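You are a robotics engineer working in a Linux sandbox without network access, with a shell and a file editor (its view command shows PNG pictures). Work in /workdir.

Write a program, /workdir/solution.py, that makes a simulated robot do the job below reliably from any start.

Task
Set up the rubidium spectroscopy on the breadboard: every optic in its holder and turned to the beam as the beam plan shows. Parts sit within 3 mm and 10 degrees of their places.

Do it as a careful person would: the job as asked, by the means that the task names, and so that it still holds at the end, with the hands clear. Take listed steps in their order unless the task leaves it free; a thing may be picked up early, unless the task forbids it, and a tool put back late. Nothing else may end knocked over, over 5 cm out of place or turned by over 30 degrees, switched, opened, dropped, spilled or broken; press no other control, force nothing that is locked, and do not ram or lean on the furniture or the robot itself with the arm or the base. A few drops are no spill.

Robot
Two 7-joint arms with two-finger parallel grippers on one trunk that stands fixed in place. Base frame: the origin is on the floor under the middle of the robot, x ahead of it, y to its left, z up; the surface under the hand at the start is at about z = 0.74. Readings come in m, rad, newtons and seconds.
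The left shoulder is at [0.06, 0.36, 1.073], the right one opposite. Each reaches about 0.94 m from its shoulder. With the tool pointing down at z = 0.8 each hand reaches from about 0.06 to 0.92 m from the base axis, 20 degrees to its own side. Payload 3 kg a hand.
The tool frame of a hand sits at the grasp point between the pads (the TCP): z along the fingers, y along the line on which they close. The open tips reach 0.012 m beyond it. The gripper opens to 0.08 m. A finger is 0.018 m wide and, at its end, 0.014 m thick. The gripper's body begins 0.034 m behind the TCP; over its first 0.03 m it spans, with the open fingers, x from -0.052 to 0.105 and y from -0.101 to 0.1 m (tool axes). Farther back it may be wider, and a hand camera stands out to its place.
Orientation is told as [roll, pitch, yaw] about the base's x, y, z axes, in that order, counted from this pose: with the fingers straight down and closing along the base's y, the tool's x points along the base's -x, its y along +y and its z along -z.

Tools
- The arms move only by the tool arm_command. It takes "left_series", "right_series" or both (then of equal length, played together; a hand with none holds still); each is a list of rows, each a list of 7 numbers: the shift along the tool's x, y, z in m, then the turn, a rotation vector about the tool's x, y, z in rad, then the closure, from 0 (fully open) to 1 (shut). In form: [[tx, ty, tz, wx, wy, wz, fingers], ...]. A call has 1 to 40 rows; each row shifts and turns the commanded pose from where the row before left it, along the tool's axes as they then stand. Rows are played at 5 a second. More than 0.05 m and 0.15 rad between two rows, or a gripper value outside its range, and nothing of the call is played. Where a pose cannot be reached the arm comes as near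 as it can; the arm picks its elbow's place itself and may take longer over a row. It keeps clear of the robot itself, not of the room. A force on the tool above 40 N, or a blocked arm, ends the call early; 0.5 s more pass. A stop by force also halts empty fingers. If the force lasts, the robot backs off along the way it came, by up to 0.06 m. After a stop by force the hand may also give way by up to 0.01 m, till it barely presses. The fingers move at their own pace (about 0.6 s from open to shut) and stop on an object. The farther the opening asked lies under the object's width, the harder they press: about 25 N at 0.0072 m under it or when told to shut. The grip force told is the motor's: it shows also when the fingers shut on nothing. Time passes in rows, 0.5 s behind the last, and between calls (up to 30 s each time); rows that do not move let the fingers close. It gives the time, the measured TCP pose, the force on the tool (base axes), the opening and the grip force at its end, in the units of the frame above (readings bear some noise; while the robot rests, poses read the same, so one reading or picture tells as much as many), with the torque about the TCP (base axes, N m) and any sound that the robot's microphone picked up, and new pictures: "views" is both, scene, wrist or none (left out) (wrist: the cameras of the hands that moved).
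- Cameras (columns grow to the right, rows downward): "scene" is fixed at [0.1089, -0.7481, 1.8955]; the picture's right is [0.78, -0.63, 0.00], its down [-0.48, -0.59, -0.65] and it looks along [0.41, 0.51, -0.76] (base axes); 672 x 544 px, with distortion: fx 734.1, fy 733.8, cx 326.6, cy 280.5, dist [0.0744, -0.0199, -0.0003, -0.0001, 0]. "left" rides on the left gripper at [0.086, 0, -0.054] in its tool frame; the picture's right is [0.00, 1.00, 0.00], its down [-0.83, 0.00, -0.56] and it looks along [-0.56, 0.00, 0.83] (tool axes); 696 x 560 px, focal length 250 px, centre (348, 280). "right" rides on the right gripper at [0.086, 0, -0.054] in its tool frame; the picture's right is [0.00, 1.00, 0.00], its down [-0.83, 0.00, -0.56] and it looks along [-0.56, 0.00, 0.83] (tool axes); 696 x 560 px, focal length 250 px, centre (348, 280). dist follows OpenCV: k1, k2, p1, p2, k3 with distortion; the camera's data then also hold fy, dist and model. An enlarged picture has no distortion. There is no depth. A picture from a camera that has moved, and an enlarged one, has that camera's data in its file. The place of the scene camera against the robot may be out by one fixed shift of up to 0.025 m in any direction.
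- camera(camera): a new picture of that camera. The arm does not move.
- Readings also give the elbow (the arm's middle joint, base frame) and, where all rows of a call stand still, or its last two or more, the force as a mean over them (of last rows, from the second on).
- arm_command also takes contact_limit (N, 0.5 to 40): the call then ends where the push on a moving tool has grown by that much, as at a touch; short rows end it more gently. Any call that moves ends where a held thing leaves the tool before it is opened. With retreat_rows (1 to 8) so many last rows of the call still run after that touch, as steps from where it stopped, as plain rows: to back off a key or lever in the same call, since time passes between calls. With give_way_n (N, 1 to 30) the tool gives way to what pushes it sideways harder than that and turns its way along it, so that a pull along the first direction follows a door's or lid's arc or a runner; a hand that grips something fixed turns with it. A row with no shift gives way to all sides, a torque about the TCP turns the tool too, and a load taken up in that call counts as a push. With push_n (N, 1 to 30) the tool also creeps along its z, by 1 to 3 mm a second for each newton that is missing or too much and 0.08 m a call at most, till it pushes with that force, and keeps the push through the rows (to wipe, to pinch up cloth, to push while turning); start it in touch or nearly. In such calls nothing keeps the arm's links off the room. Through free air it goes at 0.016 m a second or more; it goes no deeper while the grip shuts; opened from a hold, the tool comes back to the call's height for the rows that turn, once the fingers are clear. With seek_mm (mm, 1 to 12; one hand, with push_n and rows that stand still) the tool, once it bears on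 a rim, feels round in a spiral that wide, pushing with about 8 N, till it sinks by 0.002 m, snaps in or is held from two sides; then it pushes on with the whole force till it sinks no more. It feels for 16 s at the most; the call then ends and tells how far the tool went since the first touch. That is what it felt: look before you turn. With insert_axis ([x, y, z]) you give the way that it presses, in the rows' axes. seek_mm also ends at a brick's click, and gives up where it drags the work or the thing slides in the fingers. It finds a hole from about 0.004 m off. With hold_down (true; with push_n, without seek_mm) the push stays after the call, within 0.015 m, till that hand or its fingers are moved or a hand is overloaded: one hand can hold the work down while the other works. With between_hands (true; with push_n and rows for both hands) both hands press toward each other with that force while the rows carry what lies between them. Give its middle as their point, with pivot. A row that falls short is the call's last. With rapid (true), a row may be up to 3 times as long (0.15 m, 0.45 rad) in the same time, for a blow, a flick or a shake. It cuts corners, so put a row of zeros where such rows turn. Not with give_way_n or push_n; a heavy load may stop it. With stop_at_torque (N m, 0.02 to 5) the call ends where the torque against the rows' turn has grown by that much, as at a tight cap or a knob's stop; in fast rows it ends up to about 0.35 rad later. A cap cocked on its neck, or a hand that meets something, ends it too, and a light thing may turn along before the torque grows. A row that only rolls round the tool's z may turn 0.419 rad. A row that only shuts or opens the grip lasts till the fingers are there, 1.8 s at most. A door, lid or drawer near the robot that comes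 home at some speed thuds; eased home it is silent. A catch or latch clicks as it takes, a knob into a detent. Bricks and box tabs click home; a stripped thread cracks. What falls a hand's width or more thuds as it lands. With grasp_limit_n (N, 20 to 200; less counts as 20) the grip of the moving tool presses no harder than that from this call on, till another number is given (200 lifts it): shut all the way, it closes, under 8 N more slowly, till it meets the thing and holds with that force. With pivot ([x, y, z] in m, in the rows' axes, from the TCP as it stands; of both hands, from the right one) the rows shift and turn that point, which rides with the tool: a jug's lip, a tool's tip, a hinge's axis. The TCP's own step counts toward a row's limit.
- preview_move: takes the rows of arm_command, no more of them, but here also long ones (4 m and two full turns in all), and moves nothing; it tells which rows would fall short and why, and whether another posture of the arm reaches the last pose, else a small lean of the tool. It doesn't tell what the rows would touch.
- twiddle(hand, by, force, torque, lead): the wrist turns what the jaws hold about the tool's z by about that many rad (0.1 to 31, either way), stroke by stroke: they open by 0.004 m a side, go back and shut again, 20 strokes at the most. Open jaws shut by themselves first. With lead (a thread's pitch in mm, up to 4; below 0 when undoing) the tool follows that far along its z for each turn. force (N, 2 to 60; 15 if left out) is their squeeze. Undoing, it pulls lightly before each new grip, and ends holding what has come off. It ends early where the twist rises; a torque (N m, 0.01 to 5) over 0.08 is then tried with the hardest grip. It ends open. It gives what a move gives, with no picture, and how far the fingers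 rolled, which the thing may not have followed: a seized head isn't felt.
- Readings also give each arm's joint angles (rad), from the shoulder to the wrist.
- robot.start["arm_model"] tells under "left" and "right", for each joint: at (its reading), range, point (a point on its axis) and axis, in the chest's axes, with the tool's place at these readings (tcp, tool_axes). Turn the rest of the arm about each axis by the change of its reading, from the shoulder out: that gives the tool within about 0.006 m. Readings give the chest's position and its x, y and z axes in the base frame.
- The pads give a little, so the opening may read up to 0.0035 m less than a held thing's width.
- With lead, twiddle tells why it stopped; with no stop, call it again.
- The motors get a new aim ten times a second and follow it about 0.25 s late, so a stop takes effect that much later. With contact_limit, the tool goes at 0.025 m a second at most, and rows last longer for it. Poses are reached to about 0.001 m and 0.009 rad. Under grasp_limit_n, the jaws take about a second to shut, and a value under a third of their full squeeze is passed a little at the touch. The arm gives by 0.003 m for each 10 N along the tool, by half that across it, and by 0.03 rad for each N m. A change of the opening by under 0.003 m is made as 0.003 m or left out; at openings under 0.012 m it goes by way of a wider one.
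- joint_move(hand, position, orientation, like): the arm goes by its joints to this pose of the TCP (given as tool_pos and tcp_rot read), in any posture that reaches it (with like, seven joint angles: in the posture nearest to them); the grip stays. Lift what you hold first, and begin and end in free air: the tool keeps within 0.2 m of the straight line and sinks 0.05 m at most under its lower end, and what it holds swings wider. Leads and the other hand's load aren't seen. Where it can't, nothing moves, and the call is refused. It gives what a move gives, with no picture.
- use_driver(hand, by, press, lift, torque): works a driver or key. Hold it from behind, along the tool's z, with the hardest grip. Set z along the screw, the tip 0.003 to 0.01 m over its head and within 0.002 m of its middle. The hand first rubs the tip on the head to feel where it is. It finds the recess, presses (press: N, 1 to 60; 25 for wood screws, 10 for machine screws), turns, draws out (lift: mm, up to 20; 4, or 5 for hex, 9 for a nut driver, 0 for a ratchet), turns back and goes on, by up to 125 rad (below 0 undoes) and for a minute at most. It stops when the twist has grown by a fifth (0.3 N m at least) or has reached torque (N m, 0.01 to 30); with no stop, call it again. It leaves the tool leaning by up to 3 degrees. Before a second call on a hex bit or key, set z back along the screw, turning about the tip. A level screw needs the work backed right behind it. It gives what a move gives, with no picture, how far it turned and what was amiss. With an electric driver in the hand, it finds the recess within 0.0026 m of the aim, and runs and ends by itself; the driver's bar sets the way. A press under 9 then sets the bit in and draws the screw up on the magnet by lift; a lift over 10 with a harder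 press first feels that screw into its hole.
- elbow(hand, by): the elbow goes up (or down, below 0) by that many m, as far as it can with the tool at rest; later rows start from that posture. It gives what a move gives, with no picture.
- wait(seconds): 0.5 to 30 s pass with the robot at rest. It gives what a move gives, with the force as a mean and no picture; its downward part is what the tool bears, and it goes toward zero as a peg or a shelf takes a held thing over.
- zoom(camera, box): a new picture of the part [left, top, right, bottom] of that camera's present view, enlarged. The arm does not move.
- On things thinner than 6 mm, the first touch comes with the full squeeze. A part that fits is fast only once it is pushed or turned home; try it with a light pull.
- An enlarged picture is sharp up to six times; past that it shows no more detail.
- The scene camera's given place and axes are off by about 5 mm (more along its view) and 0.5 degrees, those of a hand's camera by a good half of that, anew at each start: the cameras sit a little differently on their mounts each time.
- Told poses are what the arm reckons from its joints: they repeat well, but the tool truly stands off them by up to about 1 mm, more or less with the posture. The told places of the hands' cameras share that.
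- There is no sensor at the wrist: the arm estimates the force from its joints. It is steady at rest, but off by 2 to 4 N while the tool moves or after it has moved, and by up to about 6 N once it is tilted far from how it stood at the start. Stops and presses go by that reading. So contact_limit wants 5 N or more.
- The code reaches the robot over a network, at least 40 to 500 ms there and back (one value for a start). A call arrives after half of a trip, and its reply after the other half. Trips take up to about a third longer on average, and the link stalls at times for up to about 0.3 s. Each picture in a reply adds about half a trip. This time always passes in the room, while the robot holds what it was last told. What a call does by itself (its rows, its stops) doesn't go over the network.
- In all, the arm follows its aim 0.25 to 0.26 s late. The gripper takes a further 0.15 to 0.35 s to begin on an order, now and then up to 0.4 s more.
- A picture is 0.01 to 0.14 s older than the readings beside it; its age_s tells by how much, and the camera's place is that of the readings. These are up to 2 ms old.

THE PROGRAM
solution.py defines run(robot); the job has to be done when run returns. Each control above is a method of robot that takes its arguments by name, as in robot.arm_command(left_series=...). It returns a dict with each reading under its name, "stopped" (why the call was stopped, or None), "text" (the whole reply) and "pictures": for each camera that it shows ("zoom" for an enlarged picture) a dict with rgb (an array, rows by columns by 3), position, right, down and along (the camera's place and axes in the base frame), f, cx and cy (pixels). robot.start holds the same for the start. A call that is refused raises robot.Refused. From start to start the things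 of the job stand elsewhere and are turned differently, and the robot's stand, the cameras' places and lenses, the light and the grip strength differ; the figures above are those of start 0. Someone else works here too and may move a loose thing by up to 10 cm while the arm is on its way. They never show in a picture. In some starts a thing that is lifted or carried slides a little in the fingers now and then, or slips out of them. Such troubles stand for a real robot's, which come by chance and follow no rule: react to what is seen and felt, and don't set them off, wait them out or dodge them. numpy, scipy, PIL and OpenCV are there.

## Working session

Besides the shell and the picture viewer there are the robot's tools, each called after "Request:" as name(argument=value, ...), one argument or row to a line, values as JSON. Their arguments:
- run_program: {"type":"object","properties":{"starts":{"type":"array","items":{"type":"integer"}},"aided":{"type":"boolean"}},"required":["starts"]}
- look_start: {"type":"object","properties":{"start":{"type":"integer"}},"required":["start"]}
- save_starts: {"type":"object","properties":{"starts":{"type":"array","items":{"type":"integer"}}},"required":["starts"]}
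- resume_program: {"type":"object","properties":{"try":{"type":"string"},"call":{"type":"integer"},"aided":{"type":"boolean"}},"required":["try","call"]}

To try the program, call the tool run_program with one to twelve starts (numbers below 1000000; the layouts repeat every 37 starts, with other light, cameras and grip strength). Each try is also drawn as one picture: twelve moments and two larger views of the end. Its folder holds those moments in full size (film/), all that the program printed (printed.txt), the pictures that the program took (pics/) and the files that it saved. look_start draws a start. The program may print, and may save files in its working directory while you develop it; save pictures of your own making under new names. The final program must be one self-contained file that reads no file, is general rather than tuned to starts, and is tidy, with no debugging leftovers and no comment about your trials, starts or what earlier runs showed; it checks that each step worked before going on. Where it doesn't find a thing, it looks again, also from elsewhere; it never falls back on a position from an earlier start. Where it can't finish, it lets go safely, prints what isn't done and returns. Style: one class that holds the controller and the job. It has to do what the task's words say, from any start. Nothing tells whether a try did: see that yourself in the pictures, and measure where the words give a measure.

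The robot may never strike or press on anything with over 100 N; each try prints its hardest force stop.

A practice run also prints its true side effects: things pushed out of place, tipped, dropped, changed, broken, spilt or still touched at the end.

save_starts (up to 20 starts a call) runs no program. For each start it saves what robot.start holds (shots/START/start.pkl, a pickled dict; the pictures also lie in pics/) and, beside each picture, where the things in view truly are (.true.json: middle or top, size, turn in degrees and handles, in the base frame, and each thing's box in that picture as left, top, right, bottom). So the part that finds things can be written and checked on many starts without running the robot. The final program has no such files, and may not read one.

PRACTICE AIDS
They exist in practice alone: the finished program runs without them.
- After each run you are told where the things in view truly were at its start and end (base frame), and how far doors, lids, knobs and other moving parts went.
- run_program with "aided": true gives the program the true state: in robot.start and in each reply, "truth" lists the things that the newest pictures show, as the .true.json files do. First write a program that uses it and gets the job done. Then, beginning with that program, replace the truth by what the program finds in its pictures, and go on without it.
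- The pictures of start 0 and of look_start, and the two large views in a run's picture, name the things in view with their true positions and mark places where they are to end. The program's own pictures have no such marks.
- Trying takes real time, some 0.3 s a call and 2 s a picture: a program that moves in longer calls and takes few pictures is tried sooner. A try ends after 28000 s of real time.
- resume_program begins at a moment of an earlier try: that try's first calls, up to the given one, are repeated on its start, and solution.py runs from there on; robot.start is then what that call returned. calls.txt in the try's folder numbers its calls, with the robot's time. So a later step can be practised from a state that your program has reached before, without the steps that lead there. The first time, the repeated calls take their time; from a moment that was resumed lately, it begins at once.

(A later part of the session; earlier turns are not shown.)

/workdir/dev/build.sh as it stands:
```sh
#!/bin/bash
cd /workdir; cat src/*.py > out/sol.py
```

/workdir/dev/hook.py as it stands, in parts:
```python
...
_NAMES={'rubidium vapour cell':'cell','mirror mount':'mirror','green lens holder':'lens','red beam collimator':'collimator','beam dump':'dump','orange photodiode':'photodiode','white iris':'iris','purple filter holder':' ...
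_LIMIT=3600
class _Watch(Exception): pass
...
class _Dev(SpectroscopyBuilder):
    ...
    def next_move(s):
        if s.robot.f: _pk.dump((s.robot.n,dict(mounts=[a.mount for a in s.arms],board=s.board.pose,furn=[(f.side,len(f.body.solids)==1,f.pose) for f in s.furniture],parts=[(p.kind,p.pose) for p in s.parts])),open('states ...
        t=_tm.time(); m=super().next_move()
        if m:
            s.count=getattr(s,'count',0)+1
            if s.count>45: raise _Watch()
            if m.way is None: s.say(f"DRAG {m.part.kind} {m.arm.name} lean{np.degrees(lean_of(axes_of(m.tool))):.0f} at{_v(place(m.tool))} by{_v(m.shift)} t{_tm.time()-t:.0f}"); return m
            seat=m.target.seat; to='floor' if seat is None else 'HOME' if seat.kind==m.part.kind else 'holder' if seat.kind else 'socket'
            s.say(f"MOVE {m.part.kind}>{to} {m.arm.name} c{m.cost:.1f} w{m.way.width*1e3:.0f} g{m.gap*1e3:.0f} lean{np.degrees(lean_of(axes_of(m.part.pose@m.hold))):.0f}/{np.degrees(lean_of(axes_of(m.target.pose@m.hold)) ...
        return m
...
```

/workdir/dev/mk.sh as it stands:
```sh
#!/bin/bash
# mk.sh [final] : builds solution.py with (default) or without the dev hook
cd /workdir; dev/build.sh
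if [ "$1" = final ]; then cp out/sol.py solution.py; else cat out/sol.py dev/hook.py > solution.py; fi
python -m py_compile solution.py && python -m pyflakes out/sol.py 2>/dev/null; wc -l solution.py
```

```bash
cd /workdir && cat src/g_steps.py
```

```text
    # ------------------------------------------------------------ taking

    def creep(self, arm, *poses):
        """Moves slowly and stops at a touch."""
        return self.follow(arm, poses, contact_limit=8)

    def still_as_known(self, views, point, *but):
        """Are the things round a point where they were? If not, they are found again."""
        places = self.surprises(views, point, *but)
        if places:
            self.look_again(places[:2])
        return not places

    def remeasure(self, move, views):
        """Fits the optic in close views and gives the move adjusted to that, or None."""
        part = move.part
        if not self.refit(part, views) or self.doubted(part, self.clues(part, views[-1:])):
            self.look_again([carry(part.pose, part.body.centre)])
            return None
        if move.target.seat and self.is_placed(part, move.target.seat):
            return None
        for ways, more in (([move.way], 0.7), (None, 1.5)):
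            option = self.best_move(part, [move.target], self.resting(part), move.cost + more, arms=[move.arm],
                                    ways=ways)
            if option:
                return option
        return None

    def inspect(self, move):
        """Looks at an optic from the side and from right over it; gives the move, with the hand over it, or None."""
        arm, part = move.arm, move.part
        self.get_ready(arm)
        centre, grasp = carry(part.pose, part.body.centre), part.pose @ move.hold
        eyes, views = [place(self.lifted(arm, grasp) @ CAMERA)], []
        for _ in range(1 if part.pose[2, 2] > 0.99 else 2):
            views.append(self.look_at(arm, centre, eyes, grasp))
            eyes.append(place(views[-1].pose))
        move = self.still_as_known(views, centre, part) and self.remeasure(move, views)
        for _ in range(3):
            if not move:
                break
            grasp, goal = part.pose @ move.hold, move.target.pose @ move.hold
            if not self.in_reach(arm, [grasp, goal]):
                beyond = move.target if self.in_reach(arm, [grasp]) else part
                self.refused.append((arm.side, beyond.pose @ move.way.pose))
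                break
            if not self.come_over(arm, grasp):
                self.refused.append((arm.side, part.pose @ move.way.pose))
                self.untangle(arm)
                break
            self.set_gap(arm, move.gap)
            tips = carry(grasp, np.array(list(product((-0.01, 0.01), (-0.055, 0.055), [0.012]))))
            clearance = carry(part.pose, part.body.corners)[:, 2].max() + 0.012 - tips[:, 2].min()
            if not self.creep(arm, frame(Z * min(clearance, arm.aim[2, 3] - grasp[2, 3])) @ grasp):
                self.mishap(move)
                break
            views.append(self.picture(arm))
            move = self.still_as_known(views[-1:], centre, part) and self.remeasure(move, views)
            if move and length(turn_of(axes_of(part.pose @ move.hold) @ axes_of(grasp).T)) < 0.2:
                return move
        return None

    def mishap(self, move):
        """After a bump or an empty grip: looks again, and all over the bench if this grasp has failed before."""
        self.look_again([carry(move.part.pose, move.part.body.centre)],
                        self.among(self.failed, move.arm, move.part.pose @ move.way.pose))

    def take(self, planned):
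        """Inspects and grips an optic; gives the move as made, or None. A grasp that fails twice is given up."""
        grasp = planned.part.pose @ planned.way.pose
        move = self.inspect(planned)
        if move and self.grip(move):
            return move
        (self.refused if self.among(self.failed, planned.arm, grasp) else self.failed).append((planned.arm.side, grasp))
        return None

    def grip(self, move):
        """Goes down round the optic and shuts the fingers; tells whether they hold it."""
        arm, grasp = move.arm, move.part.pose @ move.hold
        self.vouched = []
        if abs(self.gap(arm) - move.gap) > 0.002:
            self.set_gap(arm, move.gap)
        self.creep(arm, frame(Z * (arm.aim[2, 3] - grasp[2, 3])) @ grasp, grasp)
        off = place(inverse(self.tool(arm)) @ grasp)
        if length(off) < 0.003:
            self.set_gap(arm, 0)
            if -0.004 < self.gap(arm) - move.way.width < 0.004:
                arm.load, arm.hold = move.part, frame(off * (1, 0, 1)) @ inverse(move.hold)
                return True
            self.set_gap(arm, max(move.gap, self.gap(arm) + 0.008))
        self.mishap(move)
        return False

    def drag(self, move):
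        """Presses the fingertips lightly on an optic and draws it along."""
        arm, centre = move.arm, carry(move.part.pose, move.part.body.centre)
        self.get_ready(arm)
        if not (self.in_reach(arm, [move.tool]) and self.come_over(arm, move.tool)):
            self.refused.append((arm.side, move.tool))
            self.untangle(arm)
        elif self.still_as_known([self.picture(arm)], centre):
            self.set_gap(arm, 0)
            self.trails.append((move.part.kind, np.linspace(centre, centre + move.shift, 8)))
            if not self.creep(arm, frame(-Z * 0.008) @ move.tool) and arm.aim[2, 3] - move.tool[2, 3] < 0.005:
                pressed = frame(-Z * 0.002) @ arm.aim
                self.follow(arm, [pressed, frame(move.shift) @ pressed], contact_limit=16)
            self.free_hand(arm)
            self.vouched = []
            self.look_again([centre + move.shift / 2])

    # ------------------------------------------------------------ putting

    def holding(self, arm):
        """Is the load still between the fingers? If it was felt to leave, they first get time to shut."""
        if 'left the tool' in str(self.readings['stopped']):
            self.set_gap(arm, 0)
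        return self.gap(arm) > 0.004

    def load_guesses(self, arm, pose, tool):
        """Poses to which the load may have slid, swung or rolled in the fingers."""
        axes, kind = axes_of(tool), arm.load.kind
        guesses = [nudged(pose, np.r_[axes @ (x, 0, z), axes[:, 1] * swung], place(tool))
                   for x, z, swung in product((-0.005, 0, 0.005), (0, 0.005, 0.01), (-0.2, 0, 0.2))]
        guesses += [frame(-Z * sunk) @ pose for sunk in (0.015, 0.02, 0.025)]
        if kind in ROUND_HEADS:
            guesses += list(rolled(kind, pose, [-15, -10, -5, 5, 10, 15]))
        if kind == 'cell' and self.gap(arm) > 0.06:
            guesses += list(pose @ frame(axes=about(Z, [-30, -20, -10, -5, 5, 10, 20, 30])))
        return guesses

    def measure_load(self, arm, view, seat=None):
        """Fits the optic in the fingers anew; tells how well the fit is borne out."""
        kind, body, pose, axes = arm.load.kind, arm.load.body, view.tool @ arm.hold, axes_of(view.tool)
        view = Record(**{**vars(view), 'open': view.past_hand.copy()})
        if seat and seat.kind != 'cell':
            paint(view.open, view, seat.pose, seat.form.solids, 0)
        fits = [refine(body, pose, [view], (0.002, 0.0005, 0.001, 0.02, 0.06, 0.03), axes=axes)]
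        for guess in self.load_guesses(arm, fits[0][0], view.tool):
            fitted, support = refine(body, guess, [view], (0.004, 0.0005, 0.004, 0.02, 0.2, 0.03), axes=axes)
            slid = carry(fitted @ inverse(pose), place(view.tool)) - place(view.tool)
            unlikely = length(np.maximum(slid, (-np.inf, -np.inf, 0)))
            fits.append((fitted, support - (0.06 if seat else 0.03) - 20 * unlikely))
        fitted, support = max(fits, key=lambda fit: fit[1])
        eye = carry(inverse(pose), place(view.pose))
        post_hidden = (np.abs(eye[:2]) < eye[2] * np.array([0.39, 0.21])).all()
        if kind in ROUND_HEADS and post_hidden:
            up = pose[:3, 2] @ axes_of(fitted)
            fitted = rolled(kind, fitted, np.degrees(np.arctan2(up[0], up[2])))
        arm.hold = inverse(view.tool) @ fitted
        return support

    def seat_view(self, arm, seat):
        """An enlarged picture of the load and its seat."""
        rim = carry(seat.pose, seat.form.corners[seat.form.corners[:, 2] > -0.02])
        return self.close_up(arm, np.r_[rim, carry(arm.aim @ arm.hold, arm.load.body.corners)])

    def sight_seat(self, arm, target):
        """The target's pose as a picture of the load over its seat shows it."""
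        seat, view = target.seat, self.seat_view(arm, target.seat)
        self.measure_load(arm, view)
        slack = 0.0015 if seat.kind else 0.003
        fitted, support = refine(seat.form, seat.pose, [view], (slack, slack, 0.0002, 0.001, 0.001, 0.01))
        return fitted @ inverse(seat.pose) @ target.pose if support > 0.3 else target.pose

    def push_home(self, arm, goal, rim):
        """Goes slowly past a seat's rim, feeling for the bore if a post stops there; tells if it met the bottom."""
        arm.aim = self.tool(arm)
        past = self.creep(arm, frame(Z * (arm.aim[2, 3] - goal[2, 3])) @ goal, frame(Z * (rim + 0.004)) @ goal) \
            and self.follow(arm, [frame(Z * (rim - 0.0105)) @ goal], 0.0015, contact_limit=10)
        if not past and self.holding(arm) and arm.load.kind != 'cell' and abs(arm.aim[2, 3] - goal[2, 3] - rim) < 0.007:
            self.follow(arm, [arm.aim] * 2, push_n=10, seek_mm=4, insert_axis=[float(v) for v in -arm.aim[2, :3]])
            arm.aim = self.tool(arm)
        left = arm.aim[2, 3] - goal[2, 3]
        if not self.holding(arm) or left > rim - 0.004:
            return False
        return not self.follow(arm, [frame(-Z * (left + 0.008)) @ arm.aim], 0.002, contact_limit=8)

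    def lower(self, arm, target):
        """Lowers the load into a seat or onto a top; tells whether it got all the way."""
        goal, seat = target.pose @ inverse(arm.hold), target.seat
        if seat is None:
            self.creep(arm, self.skimmed(arm, goal), frame(-Z * MM) @ goal)
            return self.holding(arm) and self.tool(arm)[2, 3] - goal[2, 3] < 0.004
        rim = seat.form.corners[:, 2].max() - arm.load.body.corners[:, 2].min()
        hover = frame(Z * (rim + 0.01))
        if not self.creep(arm, self.skimmed(arm, goal), hover @ goal):
            return False
        slide = 0.0
        for _ in range(4 if seat.kind == 'cell' else 3):
            sighted = self.sight_seat(arm, target) @ frame(X * slide)
            goal = sighted @ inverse(arm.hold)
            bears = self.push_home(arm, goal, rim)
            if not self.holding(arm):
                break
            self.measure_load(arm, self.seat_view(arm, seat), seat)
            pose = self.tool(arm) @ arm.hold
            off = place(pose) - place(sighted)
            play = 0.003 if seat.kind == 'cell' else 0.007
            if bears and abs(off[2]) < play and length(off) < play + 0.003 and self.is_level(arm.load.kind, pose):
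                return True
            if seat.kind == 'cell':
                slide -= 0.0012 * np.sign(pose[2, 0])
            self.follow(arm, [frame(Z * (place(hover @ goal) - place(arm.aim))) @ arm.aim], 0.006)
        return False

    def release(self, move):
        """Opens the fingers, backs them out from under any overhang, rises and looks at what was put down."""
        arm, part = move.arm, move.part
        arm.load, part.pose, self.vouched = None, unrolled(part.kind, move.target.pose), []
        self.set_gap(arm, move.gap)
        backed = arm.aim @ frame(np.outer(np.arange(0, 0.06, 0.005), -Z))
        steps = hand_clear(relief([*self.fixtures(), *self.parts], -0.0012), backed, move.gap).argmax()
        if steps:
            self.creep(arm, backed[steps])
        self.free_hand(arm)
        meant, there = part.pose, self.refit(part, [self.picture(arm)])
        shift = length(carry(part.pose, part.body.corners) - carry(meant, part.body.corners)).max()
        part.pose = meant
        if not there or shift > 0.004:
            self.look_again([carry(part.pose, part.body.centre)])

    def with_load(self, move, failed):
        """The move as the optic now sits in the fingers: to its target, else to a spare seat or a free patch."""
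        arm, part, width = move.arm, move.part, move.way.width
        holds = np.array([inverse(arm.hold)] * 2)
        way = Record(pose=holds[0], width=width, dislike=0, holds=holds, gaps=np.array([move.gap, width + 0.005]),
                     costs=np.array([0.0, 1.0]))
        choices = (lambda: [move.target], lambda: self.spare_targets(part) if len(failed) < 2 else [],
                   lambda: self.floor_targets(part, 20), lambda: self.spare_targets(part))
        for choice in choices:
            targets = [one for one in choice() if all(length(place(one.pose) - spot) > 0.005 for spot in failed)]
            option = self.best_move(part, targets, self.resting(), LIMITS[-1], arms=[arm], ways=[way])
            if option:
                return option
        return None

    def deliver(self, move):
        """Carries the optic to its target and puts it there; if that fails, somewhere safe."""
        arm, way, failed = move.arm, move.way, []
        for attempt in range(6):
            goal = move.target.pose @ inverse(arm.hold)
            arrived = self.come_over(arm, goal, low=not (attempt or self.missing()))
            bumped = self.readings['stopped']
            if not self.holding(arm) or self.gap(arm) < way.width - 0.007:
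                break
            view = self.picture(arm)
            if self.measure_load(arm, view) < 0.2:
                break
            if bumped:
                self.look_again([np.r_[place(arm.aim)[:2], BOARD_TOP]])
            elif not arrived:
                self.refused += [(arm.side, goal), (arm.side, move.target.pose @ way.pose)]
            calm = arrived and self.still_as_known([view], place(goal))
            target, move = move.target, self.with_load(move, failed)
            if not (move and self.holding(arm)):
                break
            if calm and move.target is target:
                if self.lower(arm, target):
                    self.release(move)
                    return
                if not self.holding(arm):
                    break
                failed.append(place(target.pose))
                self.look_again([place(target.pose)], len(failed) == 2)
        self.let_go(arm)
        self.look_again([np.r_[place(arm.aim)[:2], BOARD_TOP]])

    def let_go(self, arm):
        """Sets down whatever the hand still holds on the nearest free patch, and opens the fingers."""
        if arm.load and self.holding(arm):
            spots = [spot for spot, _ in self.free_patches(arm.load, 40)]
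            spot = min(spots, default=place(arm.aim),
                       key=lambda spot: length(spot - place(arm.aim)) + length(spot - arm.shoulder))
            self.travel(arm, frame(spot, axes_of(arm.aim)))
            if self.holding(arm):
                self.creep(arm, frame(Z * (TABLE_TOP - arm.aim[2, 3])) @ arm.aim)
        if arm.load:
            self.forget(arm.load)
            self.set_gap(arm, self.gap(arm) + 0.015)
            arm.load = None
        self.rise(arm)

    # ------------------------------------------------------------ the whole job

    def check_board(self):
        """Measures every optic on the board once more, each from several sides."""
        views = []
        for x, y in ((0.05, 0.15), (0.03, 0.03), (-0.03, -0.14)):
            views += self.look_round(carry(self.board.pose, np.array([x, y, 0.06])))
        self.update(views, place(self.board.pose), 0.25)
        self.look_again([carry(part.pose, part.body.centre) for part in self.parts if part.stuck is part.pose])
        for part in self.parts:
            part.stuck = None

    def build(self):
        self.survey()
        self.look_again([])
        checked = False
        for _ in range(MOST_MOVES):
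            move = self.next_move()
            if move is None and checked:
                break
            checked = move is None
            if move is None:
                self.check_board()
            elif move.way is None:
                move.part.moved += 1
                self.drag(move)
            elif move := self.take(move):
                move.part.moved += 1
                self.deliver(move)

    def run(self):
        try:
            self.build()
        except (self.robot.Refused, RuntimeError) as trouble:
            print('Stopped early:', trouble)
        for arm in self.arms:
            self.let_go(arm)
            self.retire(arm)
        done = [index for index, seat in enumerate(self.holders) if any(self.is_placed(p, seat) for p in self.parts)]
        left = [kind for index, (kind, *_) in enumerate(PLAN) if index not in done]
        print('Not in place: ' + ', '.join(left) if left else 'All optics are in place.')


def run(robot):
    SpectroscopyBuilder(robot).run()
```

```bash
cd /workdir && sed -i 's/^_LIMIT=3600/_LIMIT=6000/; s/if s.count>45/if s.count>70/' dev/hook.py && dev/mk.sh && awk 'length>120{print FILENAME": "FNR}' src/*.py; cp out/sol.py out/v022.py; python -c "import numpy as np; print(np.any([],0))"
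```

```text
2175 solution.py
False
```

Request:
run_program(
  starts=[78,38,40,42,43,45,47,48],
  aided=true,
)

```text
start 78: the program ran to its end; ended at 1817 s after 788 calls; force stops 0; side effects: none; picture: runs/022_start78/film.png
truly, at the start (base frame, m): rubidium vapour cell middle [0.522, -0.099, 0.752], turned -48.0 degrees; blue waveplate middle [0.771, 0.415, 0.789], turned 162.0 degrees; mirror mount middle [0.658, 0.293, 0.791], turned 14.0 degrees; orange photodiode middle [0.787, 0.564, 0.785], turned -16.0 degrees; white iris middle [0.611, 0.55, 0.778], turned 68.0 degrees; mirror mount middle [0.635, 0.224, 0.791], turned -168.0 degrees; purple filter holder middle [0.858, 0.532, 0.777], turned 25.0 degrees; splitter cube middle [0.783, 0.318, 0.786], turned 147.0 degrees; green lens holder middle [0.61, 0.151, 0.791], turned 65.0 degrees; mirror mount middle [0.805, -0.31, 0.789], turned 105.0 degrees; red beam collimator middle [0.642, 0.039, 0.789], turned -149.0 degrees; yellow waveplate middle [0.505, -0.324, 0.778], turned -136.0 degrees; mirror mount middle [0.698, -0.107, 0.791], turned -126.0 degrees; beam dump middle [0.835, 0.07, 0.774], turned 168.0 degrees; post stand middle [0.722, -0.24, 0.755], turned -100.0 degrees; post stand middle [0.688, 0.432, 0.755], turned -91.0 degrees
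truly, at the end (base frame, m): rubidium vapour cell middle [0.684, 0.103, 0.816], turned -90.0 degrees; blue waveplate middle [0.685, 0.236, 0.797], turned 180.0 degrees; mirror mount middle [0.786, 0.301, 0.797], turned -45.0 degrees; orange photodiode middle [0.607, 0.006, 0.804], turned -180.0 degrees; white iris middle [0.78, 0.225, 0.797], turned 0.0 degrees; mirror mount middle [0.679, 0.301, 0.797], turned 45.0 degrees; purple filter holder middle [0.685, -0.019, 0.796], turned 0.0 degrees; splitter cube middle [0.685, 0.176, 0.792], turned 90.0 degrees; green lens holder middle [0.607, 0.091, 0.797], turned -180.0 degrees; mirror mount middle [0.685, -0.083, 0.797], turned -180.0 degrees; red beam collimator middle [0.78, 0.115, 0.795], turned 180.0 degrees; yellow waveplate middle [0.685, 0.03, 0.797], turned 0.0 degrees; mirror mount middle [0.601, 0.181, 0.797], turned 45.0 degrees; beam dump middle [0.742, 0.175, 0.793], turned -89.0 degrees
All optics are in place.
calls 788 pics 229 clock 1817.0 real 2599 MB 432

start 38: the program ran to its end; ended at 901 s after 495 calls; force stops 0; side effects: none; picture: runs/022_start38/film.png
truly, at the start (base frame, m): rubidium vapour cell middle [0.674, -0.133, 0.765], turned -39.0 degrees; blue waveplate middle [0.574, 0.171, 0.789], turned -37.0 degrees; mirror mount middle [0.553, 0.058, 0.791], turned -49.0 degrees; orange photodiode middle [0.448, -0.023, 0.785], turned -150.0 degrees; white iris middle [0.624, -0.008, 0.791], turned 39.0 degrees; mirror mount middle [0.66, 0.05, 0.791], turned 57.0 degrees; purple filter holder middle [0.529, -0.014, 0.79], turned -96.0 degrees; splitter cube middle [0.435, 0.114, 0.773], turned -121.0 degrees; green lens holder middle [0.473, -0.263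, 0.791], turned 107.0 degrees; mirror mount middle [0.756, -0.341, 0.778], turned 23.0 degrees; red beam collimator middle [0.384, -0.466, 0.776], turned 152.0 degrees; yellow waveplate middle [0.611, -0.547, 0.778], turned 45.0 degrees; mirror mount middle [0.579, -0.234, 0.791], turned -22.0 degrees; beam dump middle [0.608, -0.387, 0.785], turned -148.0 degrees; post stand middle [0.556, -0.444, 0.755], turned -91.0 degrees; post stand middle [0.554, 0.233, 0.755], turned -95.0 degrees
truly, at the end (base frame, m): rubidium vapour cell middle [0.585, -0.099, 0.816], turned 90.0 degrees; blue waveplate middle [0.585, 0.035, 0.797], turned 0.0 degrees; mirror mount middle [0.501, -0.019, 0.797], turned 45.0 degrees; orange photodiode middle [0.507, -0.194, 0.804], turned 180.0 degrees; white iris middle [0.68, 0.025, 0.797], turned 0.0 degrees; mirror mount middle [0.686, 0.1, 0.797], turned -45.0 degrees; purple filter holder middle [0.585, -0.22, 0.796], turned 179.0 degrees; splitter cube middle [0.585, -0.025, 0.792], turned -90.0 degrees; green lens holder middle [0.507, -0.11, 0.797], turned -180.0 degrees; mirror mount middle [0.585, -0.283, 0.797], turned 179.0 degrees; red beam collimator middle [0.68, -0.085, 0.795], turned -179.0 degrees; yellow waveplate middle [0.585, -0.17, 0.797], turned -179.0 degrees; mirror mount middle [0.579, 0.1, 0.797], turned 45.0 degrees; beam dump middle [0.642, -0.025, 0.793], turned -90.0 degrees; post stand middle [0.556, -0.444, 0.755], turned -91.0 degrees
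All optics are in place.
calls 495 pics 146 clock 901.0 real 1369 MB 432

start 40: the program ran to its end; ended at 1285 s after 637 calls; force stops 0; side effects: none; picture: runs/022_start40/film.png
truly, at the start (base frame, m): rubidium vapour cell middle [0.653, -0.299, 0.765], turned 99.0 degrees; blue waveplate middle [0.575, 0.321, 0.778], turned -5.0 degrees; mirror mount middle [0.707, -0.026, 0.791], turned 88.0 degrees; orange photodiode middle [0.725, 0.2, 0.767], turned -17.0 degrees; white iris middle [0.777, 0.144, 0.778], turned -69.0 degrees; mirror mount middle [0.787, 0.201, 0.789], turned -22.0 degrees; purple filter holder middle [0.759, 0.034, 0.79], turned 148.0 degrees; splitter cube middle [0.846, 0.058, 0.773], turned -152.0 degrees; green lens holder middle [0.675, -0.096, 0.791], turned -68.0 degrees; mirror mount middle [0.704, -0.162, 0.791], turned 66.0 degrees; red beam collimator middle [0.603, -0.169, 0.789], turned 59.0 degrees; yellow waveplate middle [0.576, -0.529, 0.789], turned -110.0 degrees; mirror mount middle [0.834, -0.204, 0.778], turned 23.0 degrees; beam dump middle [0.759, -0.165, 0.787], turned 7.0 degrees; post stand middle [0.645, 0.224, 0.755], turned -91.0 degrees; post stand middle [0.692, -0.454, 0.755], turned -74.0 degrees
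truly, at the end (base frame, m): rubidium vapour cell middle [0.685, -0.098, 0.816], turned 90.0 degrees; blue waveplate middle [0.685, 0.035, 0.797], turned 0.0 degrees; mirror mount middle [0.601, -0.019, 0.797], turned 45.0 degrees; orange photodiode middle [0.607, -0.194, 0.804], turned -180.0 degrees; white iris middle [0.78, 0.025, 0.797], turned 179.0 degrees; mirror mount middle [0.679, 0.101, 0.797], turned 45.0 degrees; purple filter holder middle [0.685, -0.22, 0.796], turned 179.0 degrees; splitter cube middle [0.685, -0.025, 0.792], turned 90.0 degrees; green lens holder middle [0.607, -0.11, 0.797], turned 179.0 degrees; mirror mount middle [0.685, -0.283, 0.797], turned 180.0 degrees; red beam collimator middle [0.78, -0.085, 0.795], turned 180.0 degrees; yellow waveplate middle [0.685, -0.17, 0.797], turned -179.0 degrees; mirror mount middle [0.785, 0.101, 0.797], turned -45.0 degrees; beam dump middle [0.742, -0.025, 0.793], turned -90.0 degrees
All optics are in place.
calls 637 pics 182 clock 1285.0 real 1831 MB 432

start 42: the program ran to its end; ended at 1401 s after 775 calls; force stops 0; side effects: none; picture: runs/022_start42/film.png
truly, at the start (base frame, m): rubidium vapour cell middle [0.825, -0.342, 0.752], turned -160.0 degrees; blue waveplate middle [0.666, 0.255, 0.791], turned -161.0 degrees; mirror mount middle [0.602, 0.191, 0.778], turned -39.0 degrees; orange photodiode middle [0.764, 0.515, 0.785], turned -165.0 degrees; white iris middle [0.617, 0.483, 0.778], turned -121.0 degrees; mirror mount middle [0.815, 0.204, 0.791], turned -144.0 degrees; purple filter holder middle [0.694, 0.068, 0.79], turned 12.0 degrees; splitter cube middle [0.891, 0.204, 0.773], turned -101.0 degrees; green lens holder middle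 [0.717, -0.186, 0.778], turned 81.0 degrees; mirror mount middle [0.766, -0.122, 0.791], turned -133.0 degrees; red beam collimator middle [0.761, -0.011, 0.789], turned 66.0 degrees; yellow waveplate middle [0.603, -0.134, 0.778], turned 21.0 degrees; mirror mount middle [0.806, 0.052, 0.791], turned -60.0 degrees; beam dump middle [0.739, -0.398, 0.774], turned -140.0 degrees; post stand middle [0.725, 0.382, 0.755], turned -90.0 degrees; post stand middle [0.755, -0.268, 0.755], turned -79.0 degrees
truly, at the end (base frame, m): rubidium vapour cell middle [0.735, 0.053, 0.816], turned 90.0 degrees; blue waveplate middle [0.735, 0.185, 0.797], turned 0.0 degrees; mirror mount middle [0.729, 0.251, 0.797], turned 45.0 degrees; orange photodiode middle [0.657, -0.044, 0.804], turned 180.0 degrees; white iris middle [0.83, 0.175, 0.797], turned -1.0 degrees; mirror mount middle [0.836, 0.251, 0.797], turned -46.0 degrees; purple filter holder middle [0.735, -0.07, 0.796], turned 180.0 degrees; splitter cube middle [0.735, 0.125, 0.792], turned -90.0 degrees; green lens holder middle [0.657, 0.04, 0.797], turned 1.0 degrees; mirror mount middle [0.735, -0.133, 0.797], turned -180.0 degrees; red beam collimator middle [0.83, 0.065, 0.795], turned 180.0 degrees; yellow waveplate middle [0.735, -0.02, 0.797], turned 180.0 degrees; mirror mount middle [0.651, 0.131, 0.797], turned 45.0 degrees; beam dump middle [0.792, 0.125, 0.793], turned -90.0 degrees
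All optics are in place.
calls 775 pics 224 clock 1400.8 real 2146 MB 432

start 43: the program ran to its end; ended at 1090 s after 548 calls; force stops 0; side effects: none; picture: runs/022_start43/film.png
truly, at the start (base frame, m): rubidium vapour cell middle [0.552, 0.022, 0.765], turned -70.0 degrees; blue waveplate middle [0.509, 0.504, 0.789], turned -43.0 degrees; mirror mount middle [0.599, 0.553, 0.778], turned 94.0 degrees; orange photodiode middle [0.659, 0.352, 0.756], turned -80.0 degrees; white iris middle [0.45, 0.241, 0.778], turned -120.0 degrees; mirror mount middle [0.701, 0.429, 0.789], turned -116.0 degrees; purple filter holder middle [0.56, 0.478, 0.788], turned -88.0 degrees; splitter cube middle [0.753, 0.187, 0.773], turned 168.0 degrees; green lens holder middle [0.413, 0.041, 0.746], turned -67.0 degrees; mirror mount middle [0.741, -0.077, 0.778], turned 28.0 degrees; red beam collimator middle [0.608, 0.109, 0.789], turned 138.0 degrees; yellow waveplate middle [0.547, -0.313, 0.778], turned 165.0 degrees; mirror mount middle [0.409, -0.228, 0.789], turned 31.0 degrees; beam dump middle [0.641, 0.008, 0.787], turned 43.0 degrees; post stand middle [0.579, 0.445, 0.755], turned -88.0 degrees; post stand middle [0.552, -0.202, 0.755], turned -87.0 degrees
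truly, at the end (base frame, m): rubidium vapour cell middle [0.586, 0.102, 0.816], turned -90.0 degrees; blue waveplate middle [0.585, 0.235, 0.797], turned -180.0 degrees; mirror mount middle [0.58, 0.301, 0.797], turned 45.0 degrees; orange photodiode middle [0.507, 0.005, 0.804], turned -180.0 degrees; white iris middle [0.68, 0.225, 0.797], turned 180.0 degrees; mirror mount middle [0.501, 0.181, 0.797], turned 44.0 degrees; purple filter holder middle [0.585, -0.02, 0.796], turned -177.0 degrees; splitter cube middle [0.585, 0.175, 0.792], turned -90.0 degrees; green lens holder middle [0.507, 0.09, 0.797], turned 0.0 degrees; mirror mount middle [0.685, 0.301, 0.797], turned -45.0 degrees; red beam collimator middle [0.68, 0.115, 0.795], turned 179.0 degrees; yellow waveplate middle [0.585, 0.03, 0.797], turned -179.0 degrees; mirror mount middle [0.585, -0.083, 0.797], turned 180.0 degrees; beam dump middle [0.642, 0.175, 0.793], turned -90.0 degrees
All optics are in place.
calls 548 pics 159 clock 1090.1 real 1518 MB 431

start 45: the program ran to its end; ended at 907 s after 470 calls; force stops 0; side effects: none; picture: runs/022_start45/film.png
truly, at the start (base frame, m): rubidium vapour cell middle [0.838, -0.075, 0.76], turned 12.0 degrees; blue waveplate middle [0.641, 0.439, 0.746], turned 153.0 degrees; mirror mount middle [0.601, 0.063, 0.791], turned 94.0 degrees; orange photodiode middle [0.642, 0.2, 0.785], turned -72.0 degrees; white iris middle [0.592, 0.274, 0.789], turned -22.0 degrees; mirror mount middle [0.831, 0.12, 0.778], turned -153.0 degrees; purple filter holder middle [0.83, -0.019, 0.777], turned 109.0 degrees; splitter cube middle [0.71, 0.092, 0.786], turned -24.0 degrees; green lens holder middle [0.841, -0.261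, 0.778], turned -55.0 degrees; mirror mount middle [0.526, -0.205, 0.778], turned -106.0 degrees; red beam collimator middle [0.63, -0.137, 0.789], turned -96.0 degrees; yellow waveplate middle [0.745, -0.148, 0.791], turned 116.0 degrees; mirror mount middle [0.511, -0.058, 0.778], turned -26.0 degrees; beam dump middle [0.634, -0.03, 0.787], turned -142.0 degrees; post stand middle [0.684, 0.314, 0.755], turned -95.0 degrees; post stand middle [0.723, -0.375, 0.755], turned -68.0 degrees
truly, at the end (base frame, m): rubidium vapour cell middle [0.686, -0.047, 0.816], turned 90.0 degrees; blue waveplate middle [0.685, 0.085, 0.797], turned -180.0 degrees; mirror mount middle [0.679, 0.15, 0.797], turned 44.0 degrees; orange photodiode middle [0.607, -0.145, 0.804], turned 180.0 degrees; white iris middle [0.78, 0.075, 0.797], turned 180.0 degrees; mirror mount middle [0.786, 0.151, 0.797], turned -45.0 degrees; purple filter holder middle [0.685, -0.17, 0.796], turned 179.0 degrees; splitter cube middle [0.685, 0.025, 0.792], turned 90.0 degrees; green lens holder middle [0.607, -0.06, 0.797], turned 0.0 degrees; mirror mount middle [0.685, -0.233, 0.797], turned -180.0 degrees; red beam collimator middle [0.78, -0.035, 0.795], turned 180.0 degrees; yellow waveplate middle [0.685, -0.12, 0.797], turned 0.0 degrees; mirror mount middle [0.601, 0.03, 0.797], turned 45.0 degrees; beam dump middle [0.742, 0.025, 0.793], turned -90.0 degrees
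All optics are in place.
calls 470 pics 138 clock 906.5 real 1352 MB 432

start 47: the program ran to its end; ended at 1972 s after 890 calls; force stops 0; side effects: none; picture: runs/022_start47/film.png
truly, at the start (base frame, m): rubidium vapour cell middle [0.521, -0.13, 0.765], turned 57.0 degrees; blue waveplate middle [0.602, 0.067, 0.791], turned -127.0 degrees; mirror mount middle [0.454, -0.041, 0.778], turned -104.0 degrees; orange photodiode middle [0.776, 0.17, 0.785], turned 154.0 degrees; white iris middle [0.714, 0.265, 0.789], turned -177.0 degrees; mirror mount middle [0.507, 0.072, 0.778], turned -150.0 degrees; purple filter holder middle [0.604, 0.13, 0.79], turned -39.0 degrees; splitter cube middle [0.707, 0.072, 0.786], turned 133.0 degrees; green lens holder middle [0.705, -0.418, 0.778], turned -95.0 degrees; mirror mount middle [0.539, -0.214, 0.791], turned 125.0 degrees; red beam collimator middle [0.756, -0.41, 0.776], turned 169.0 degrees; yellow waveplate middle [0.462, -0.47, 0.778], turned 20.0 degrees; mirror mount middle [0.597, -0.493, 0.778], turned 46.0 degrees; beam dump middle [0.797, -0.327, 0.785], turned -156.0 degrees; post stand middle [0.679, -0.338, 0.755], turned -92.0 degrees; post stand middle [0.631, 0.33, 0.755], turned -101.0 degrees
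truly, at the end (base frame, m): rubidium vapour cell middle [0.636, -0.047, 0.816], turned 90.0 degrees; blue waveplate middle [0.635, 0.085, 0.797], turned 180.0 degrees; mirror mount middle [0.629, 0.151, 0.797], turned 45.0 degrees; orange photodiode middle [0.557, -0.144, 0.804], turned -180.0 degrees; white iris middle [0.73, 0.075, 0.797], turned -178.0 degrees; mirror mount middle [0.736, 0.151, 0.797], turned -45.0 degrees; purple filter holder middle [0.635, -0.17, 0.796], turned -1.0 degrees; splitter cube middle [0.586, 0.472, 0.76], turned 90.0 degrees; green lens holder middle [0.557, -0.06, 0.797], turned -180.0 degrees; mirror mount middle [0.551, 0.031, 0.797], turned 45.0 degrees; red beam collimator middle [0.73, -0.035, 0.795], turned 180.0 degrees; yellow waveplate middle [0.635, -0.12, 0.797], turned -180.0 degrees; mirror mount middle [0.635, -0.233, 0.797], turned 180.0 degrees; beam dump middle [0.692, 0.026, 0.793], turned -90.0 degrees
Not in place: cube
calls 890 pics 261 clock 1971.9 real 2618 MB 432

start 48: the program ran to its end; ended at 723 s after 409 calls; force stops 0; side effects: none; picture: runs/022_start48/film.png
truly, at the start (base frame, m): rubidium vapour cell middle [0.654, 0.03, 0.765], turned 71.0 degrees; blue waveplate middle [0.515, 0.152, 0.778], turned -109.0 degrees; mirror mount middle [0.527, 0.286, 0.778], turned -8.0 degrees; orange photodiode middle [0.866, 0.417, 0.785], turned -23.0 degrees; white iris middle [0.655, 0.45, 0.778], turned 169.0 degrees; mirror mount middle [0.76, 0.394, 0.789], turned -5.0 degrees; purple filter holder middle [0.738, 0.451, 0.777], turned -139.0 degrees; splitter cube middle [0.832, 0.286, 0.773], turned -23.0 degrees; green lens holder middle [0.649, -0.042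, 0.791], turned -176.0 degrees; mirror mount middle [0.52, -0.394, 0.778], turned 177.0 degrees; red beam collimator middle [0.527, 0.071, 0.776], turned 173.0 degrees; yellow waveplate middle [0.576, -0.368, 0.778], turned -60.0 degrees; mirror mount middle [0.661, -0.321, 0.778], turned 95.0 degrees; beam dump middle [0.735, -0.105, 0.787], turned 99.0 degrees; post stand middle [0.7, -0.247, 0.755], turned -89.0 degrees; post stand middle [0.67, 0.371, 0.755], turned -90.0 degrees
truly, at the end (base frame, m): rubidium vapour cell middle [0.685, 0.052, 0.816], turned -90.0 degrees; blue waveplate middle [0.685, 0.185, 0.797], turned 180.0 degrees; mirror mount middle [0.679, 0.251, 0.797], turned 45.0 degrees; orange photodiode middle [0.607, -0.044, 0.804], turned -180.0 degrees; white iris middle [0.78, 0.175, 0.797], turned -180.0 degrees; mirror mount middle [0.786, 0.251, 0.797], turned -45.0 degrees; purple filter holder middle [0.685, -0.07, 0.796], turned 178.0 degrees; splitter cube middle [0.685, 0.125, 0.792], turned -90.0 degrees; green lens holder middle [0.607, 0.04, 0.797], turned 180.0 degrees; mirror mount middle [0.685, -0.133, 0.797], turned 180.0 degrees; red beam collimator middle [0.78, 0.065, 0.795], turned -179.0 degrees; yellow waveplate middle [0.685, -0.02, 0.797], turned 0.0 degrees; mirror mount middle [0.601, 0.131, 0.797], turned 45.0 degrees; beam dump middle [0.742, 0.125, 0.793], turned -90.0 degrees
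All optics are in place.
calls 409 pics 120 clock 722.6 real 1189 MB 432
```

```bash
cd /workdir; grep -v "  meas\|  seat\|  load s0.[4-9]\|  home\|  grip True\|  put\|  check\|  route\|STOPPED.*sank\|SEEK.*sank" runs/022_start47/log.txt | cut -c1-150
```

```text
[30 56s 220r] STOCK board (635.6 -39.5 753.0) missing [] ['coll45', 'phot54', 'yell39', 'lens43', 'cube41', 'filt47', 'blue59', 'cell43', 'mirr56', 'm
[30 56s 251r] MOVE cube>socket left c1.9 w34 g49 lean0/0 from(707.9 72.6 753.7) t31
[37 102s 276r] TEXT heard: thud, thud, thud, thud
[38 102s 278r]   WEAK cube 2 sc0.01 sup0.42 ERR(-43.8 43.7 16.1) y-11 t0/91
[38 102s 278r]   DOUBT cube 1 -0.21 ERR(-43.8 43.7 16.1) y-11 t0/91
[38 102s 278r]   LOOK AGAIN ['(708.1 72.7 796.2)'] False
[47 114s 291r]   GONE cube 4 sc-0.35 sup0.20 ERR(-42.8 43.7 17.1) y-12 t0/90
[47 114s 299r]    now cube (733.6 2.2 770.2) up-0.01 s0.40 new ERR(1.5 0.7 -0.1) y-0 t91/90
[47 114s 321r] MOVE cube>socket left c5.6 w34 g42 lean31/60 from(733.6 2.2 770.2) t22
[72 194s 391r] MOVE collimator>HOME right c0.5 w30 g45 lean0/0 from(755.6 -415.1 740.1) t1
[95 241s 446r] MOVE iris>HOME left c0.0 w38 g52 lean0/0 from(714.9 265.3 751.3) t1
[118 284s 501r] MOVE mirror>HOME left c0.1 w38 g53 lean0/0 from(503.7 79.7 740.1) t1
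[140 326s 554r] MOVE dump>HOME right c0.1 w23 g38 lean0/0 from(797.1 -324.8 751.0) t2
[163 371s 617r] MOVE cube>HOME left c1.7 w34 g42 lean0/0 from(513.2 318.2 751.0) t2
[175 401s 647r] STOPPED arm_command stopped in row 15 (left hand): the held thing left the tool; the commanded pose is now the measured one
[175 401s 647r]   NO ROOM left (38.0 52.4 -51.6) [0.457, 0.637, -0.03, 1.698, 0.028, 0.812, -1.375]
[176 402s 649r]   LET GO cube gap0.0 (673.7 77.5 864.3)
[178 405s 651r]   LOOK AGAIN ['(673.6 77.4 753.0)'] False
[186 414s 673r]    now cube (665.1 91.5 770.3) up0.00 s0.40 new ERR(0.9 0.0 0.3) y88 t90/90
[186 414s 696r] MOVE dump>socket left c0.0 w23 g38 lean0/0 from(690.7 25.9 759.1) t22
[209 476s 797r] MOVE mirror>socket left c0.1 w38 g53 lean0/0 from(730.9 145.4 759.5) t37
[232 543s 902r] MOVE cube>floor left c7.9 w13 g28 lean15/22 from(665.1 91.5 770.3) t31
[251 605s 966r] MOVE cube>socket left c4.2 w34 g49 lean61/45 from(768.5 407.7 768.4) t3
[255 615s 1006r] MOVE cube>floor left c4.9 w34 g49 lean9/14 from(767.1 409.8 772.3) t30
[270 665s 1050r]   touch (-0.0 0.0 2.2) F [3.2, 0.9, -1.9] stopped in row 2 (left hand): the force 
[274 670s 1057r] MOVE cube>socket left c4.2 w34 g49 lean61/45 from(585.8 438.4 768.4) t2
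[278 681s 1099r] MOVE cube>floor left c4.6 w34 g49 lean5/1 from(585.9 440.8 772.3) t33
[293 729s 1148r]   touch (-0.1 0.3 2.3) F [3.2, 0.1, -2.5] stopped in row 2 (left hand): the force 
[297 735s 1156r]   LOOK AGAIN ['(759.6 436.6 756.8)'] False
[305 748s 1174r]    now cube (787.0 409.8 771.7) up-0.34 s0.40 shifted ERR(0.6 1.0 0.5) y-1 t110/109
[305 748s 1197r] MOVE cube>floor left c4.7 w34 g49 lean5/1 from(787.0 409.8 771.7) t23
[324 801s 1251r]   LOOK AGAIN ['(695.8 449.2 756.8)'] False
[332 811s 1264r]    now cube (696.0 410.9 771.3) up-0.33 s0.40 shifted ERR(1.1 0.5 0.4) y2 t109/109
[332 811s 1287r] MOVE cube>floor left c5.0 w34 g49 lean4/1 from(696.0 410.9 771.3) t23
[347 856s 1326r]   touch (0.4 0.2 1.7) F [1.5, 1.0, -3.1] stopped in row 2 (left hand): the force 
[351 862s 1335r] MOVE cube>socket left c4.2 w34 g49 lean61/45 from(493.1 467.8 768.4) t3
[355 873s 1366r] MOVE cube>floor left c4.6 w34 g49 lean5/1 from(495.3 470.5 772.3) t21
[370 922s 1412r]   touch (0.5 0.9 2.2) F [2.0, 0.8, -0.6] stopped in row 2 (left hand): the force 
[374 928s 1418r]   LOOK AGAIN ['(739.6 436.7 756.8)'] False
[382 939s 1433r]    now cube (768.1 410.5 771.6) up-0.34 s0.40 shifted ERR(0.6 0.4 0.1) y0 t110/109
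[382 939s 1453r] MOVE cube>floor left c4.9 w34 g49 lean5/1 from(768.1 410.5 771.6) t20
[397 988s 1491r]   touch (0.7 0.2 1.9) F [1.8, 0.4, -2.3] stopped in row 2 (left hand): the force 
[401 993s 1496r]   LOOK AGAIN ['(585.8 479.3 756.8)'] False
[409 1004s 1508r]    now cube (586.5 441.2 772.2) up-0.34 s0.40 shifted ERR(0.6 0.6 0.9) y-2 t110/109
[409 1004s 1510r] MOVE mirror>HOME left c0.1 w38 g53 lean0/0 from(527.4 388.1 751.4) t2
[431 1049s 1560r] MOVE dump>HOME left c0.0 w23 g38 lean0/0 from(513.2 318.2 751.0) t1
[442 1070s 1580r] STOPPED arm_command stopped in row 5 (left hand): the held thing left the tool; the commanded pose is now the measured one
[442 1070s 1580r]   NO ROOM left (-77.0 273.9 -73.9) [0.485, 0.407, -0.367, 2.183, 0.257, 0.595, -1.225]
[443 1071s 1581r]   LET GO dump gap0.0 (614.9 299.2 851.0)
[445 1074s 1583r]   LOOK AGAIN ['(614.9 299.4 753.0)'] False
[453 1083s 1603r]    now dump (537.5 313.0 756.8) up0.09 s0.42 new ERR(0.2 1.2 -0.2) y-35 t85/85
[453 1083s 1606r] MOVE dump>socket left c2.3 w28 g36 lean25/60 from(537.5 313.0 756.8) t4
[478 1141s 1673r] MOVE dump>HOME left c0.0 w23 g38 lean0/0 from(513.3 318.4 750.8) t1
[489 1164s 1693r] STOPPED arm_command stopped in row 10 (left hand): the held thing left the tool; the commanded pose is now the measured one
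[489 1164s 1693r]   NO ROOM left (-43.0 124.6 -60.4) [0.129, 0.517, 0.227, 1.925, -0.182, 0.721, -2.058]
[490 1165s 1694r]   LET GO dump gap0.0 (649.2 150.1 865.5)
[492 1168s 1696r]   LOOK AGAIN ['(649.2 150.1 753.0)'] False
[500 1178s 1714r]    now dump (622.7 191.2 747.3) up0.06 s0.44 new ERR(0.5 0.1 0.2) y-32 t87/85
[500 1178s 1718r] MOVE dump>socket left c3.5 w28 g36 lean27/60 from(622.7 191.2 747.3) t4
[532 1264s 1816r] MOVE dump>HOME left c0.0 w23 g38 lean0/0 from(527.9 388.3 750.8) t2
[554 1307s 1863r] MOVE blue waveplate>HOME left c0.0 w38 g52 lean0/0 from(602.5 67.7 753.1) t1
[554 1307s 1863r]   UNTANGLE left (693.6 25.8 877.5)
[578 1355s 1914r] MOVE yellow waveplate>HOME right c0.0 w38 g52 lean0/0 from(462.5 -469.4 739.9) t2
[590 1379s 1935r] STOPPED arm_command stopped in row 5 (right hand): the held thing left the tool; the commanded pose is now the measured one
[590 1379s 1935r]   NO ROOM right (-73.1 -334.2 -102.9) [-0.468, 0.365, 0.262, 2.349, -0.227, 0.45, 1.047]
[591 1380s 1936r]   LET GO yellow waveplate gap0.0 (562.5 -453.1 821.5)
[593 1384s 1938r]   LOOK AGAIN ['(562.4 -453.0 753.0)'] False
[601 1394s 1957r]    now yellow waveplate (487.1 -478.6 748.1) up-0.04 s0.52 new ERR(0.2 0.3 0.6) y-0 t92/91
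[601 1394s 1959r] MOVE mirror>socket right c0.1 w38 g53 lean0/0 from(603.8 -498.7 740.1) t2
[624 1444s 2023r] MOVE yellow waveplate>HOME right c2.0 w38 g52 lean32/61 from(487.1 -478.6 748.1) t1
[648 1492s 2080r] MOVE filter>HOME left c0.2 w36 g51 lean15/15 from(605.0 131.0 753.7) t2
[671 1537s 2135r] MOVE mirror>HOME left c0.1 w38 g53 lean0/0 from(446.7 -38.6 740.0) t1
[693 1580s 2184r] MOVE mirror>HOME right c0.1 w38 g53 lean0/0 from(564.6 -370.8 750.9) t2
[716 1626s 2237r] MOVE cell>floor right c2.0 w69 g77 lean1/0 from(521.4 -129.8 765.6) t6
[729 1662s 2268r]   touch (0.0 0.3 1.2) F [-2.6, -0.3, 1.5] stopped in row 2 (right hand): the force
[733 1668s 2273r] MOVE cell>HOME right c0.0 w25 g40 lean0/0 from(615.5 -469.5 752.4) t0
[755 1709s 2317r] MOVE mirror>HOME right c0.1 w38 g53 lean0/0 from(546.2 -209.5 753.5) t1
[777 1748s 2362r] MOVE lens>HOME right c0.0 w38 g52 lean0/0 from(705.5 -418.0 740.4) t1
[788 1773s 2384r] STOPPED arm_command stopped in row 14 (right hand): the held thing left the tool; the commanded pose is now the measured one
[788 1773s 2384r]   NO ROOM right (15.7 -152.5 -56.6) [0.183, 0.29, 0.096, 2.279, -0.049, 0.574, -1.412]
[789 1774s 2385r]   LET GO lens gap0.0 (573.3 -211.3 868.0)
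[791 1777s 2387r]   LOOK AGAIN ['(573.3 -211.4 753.0)'] False
[799 1786s 2407r]    now lens (634.8 -269.8 758.7) up-0.03 s0.49 new ERR(0.3 0.5 0.6) y-0 t92/91
[799 1786s 2410r] MOVE lens>socket right c2.4 w38 g52 lean32/60 from(634.8 -269.8 758.7) t3
[824 1843s 2472r] MOVE lens>HOME right c0.0 w38 g52 lean0/0 from(564.7 -370.9 750.9) t1
[846 1886s 2518r] MOVE photodiode>HOME left c1.2 w32 g47 lean15/15 from(777.1 169.7 740.6) t0
```

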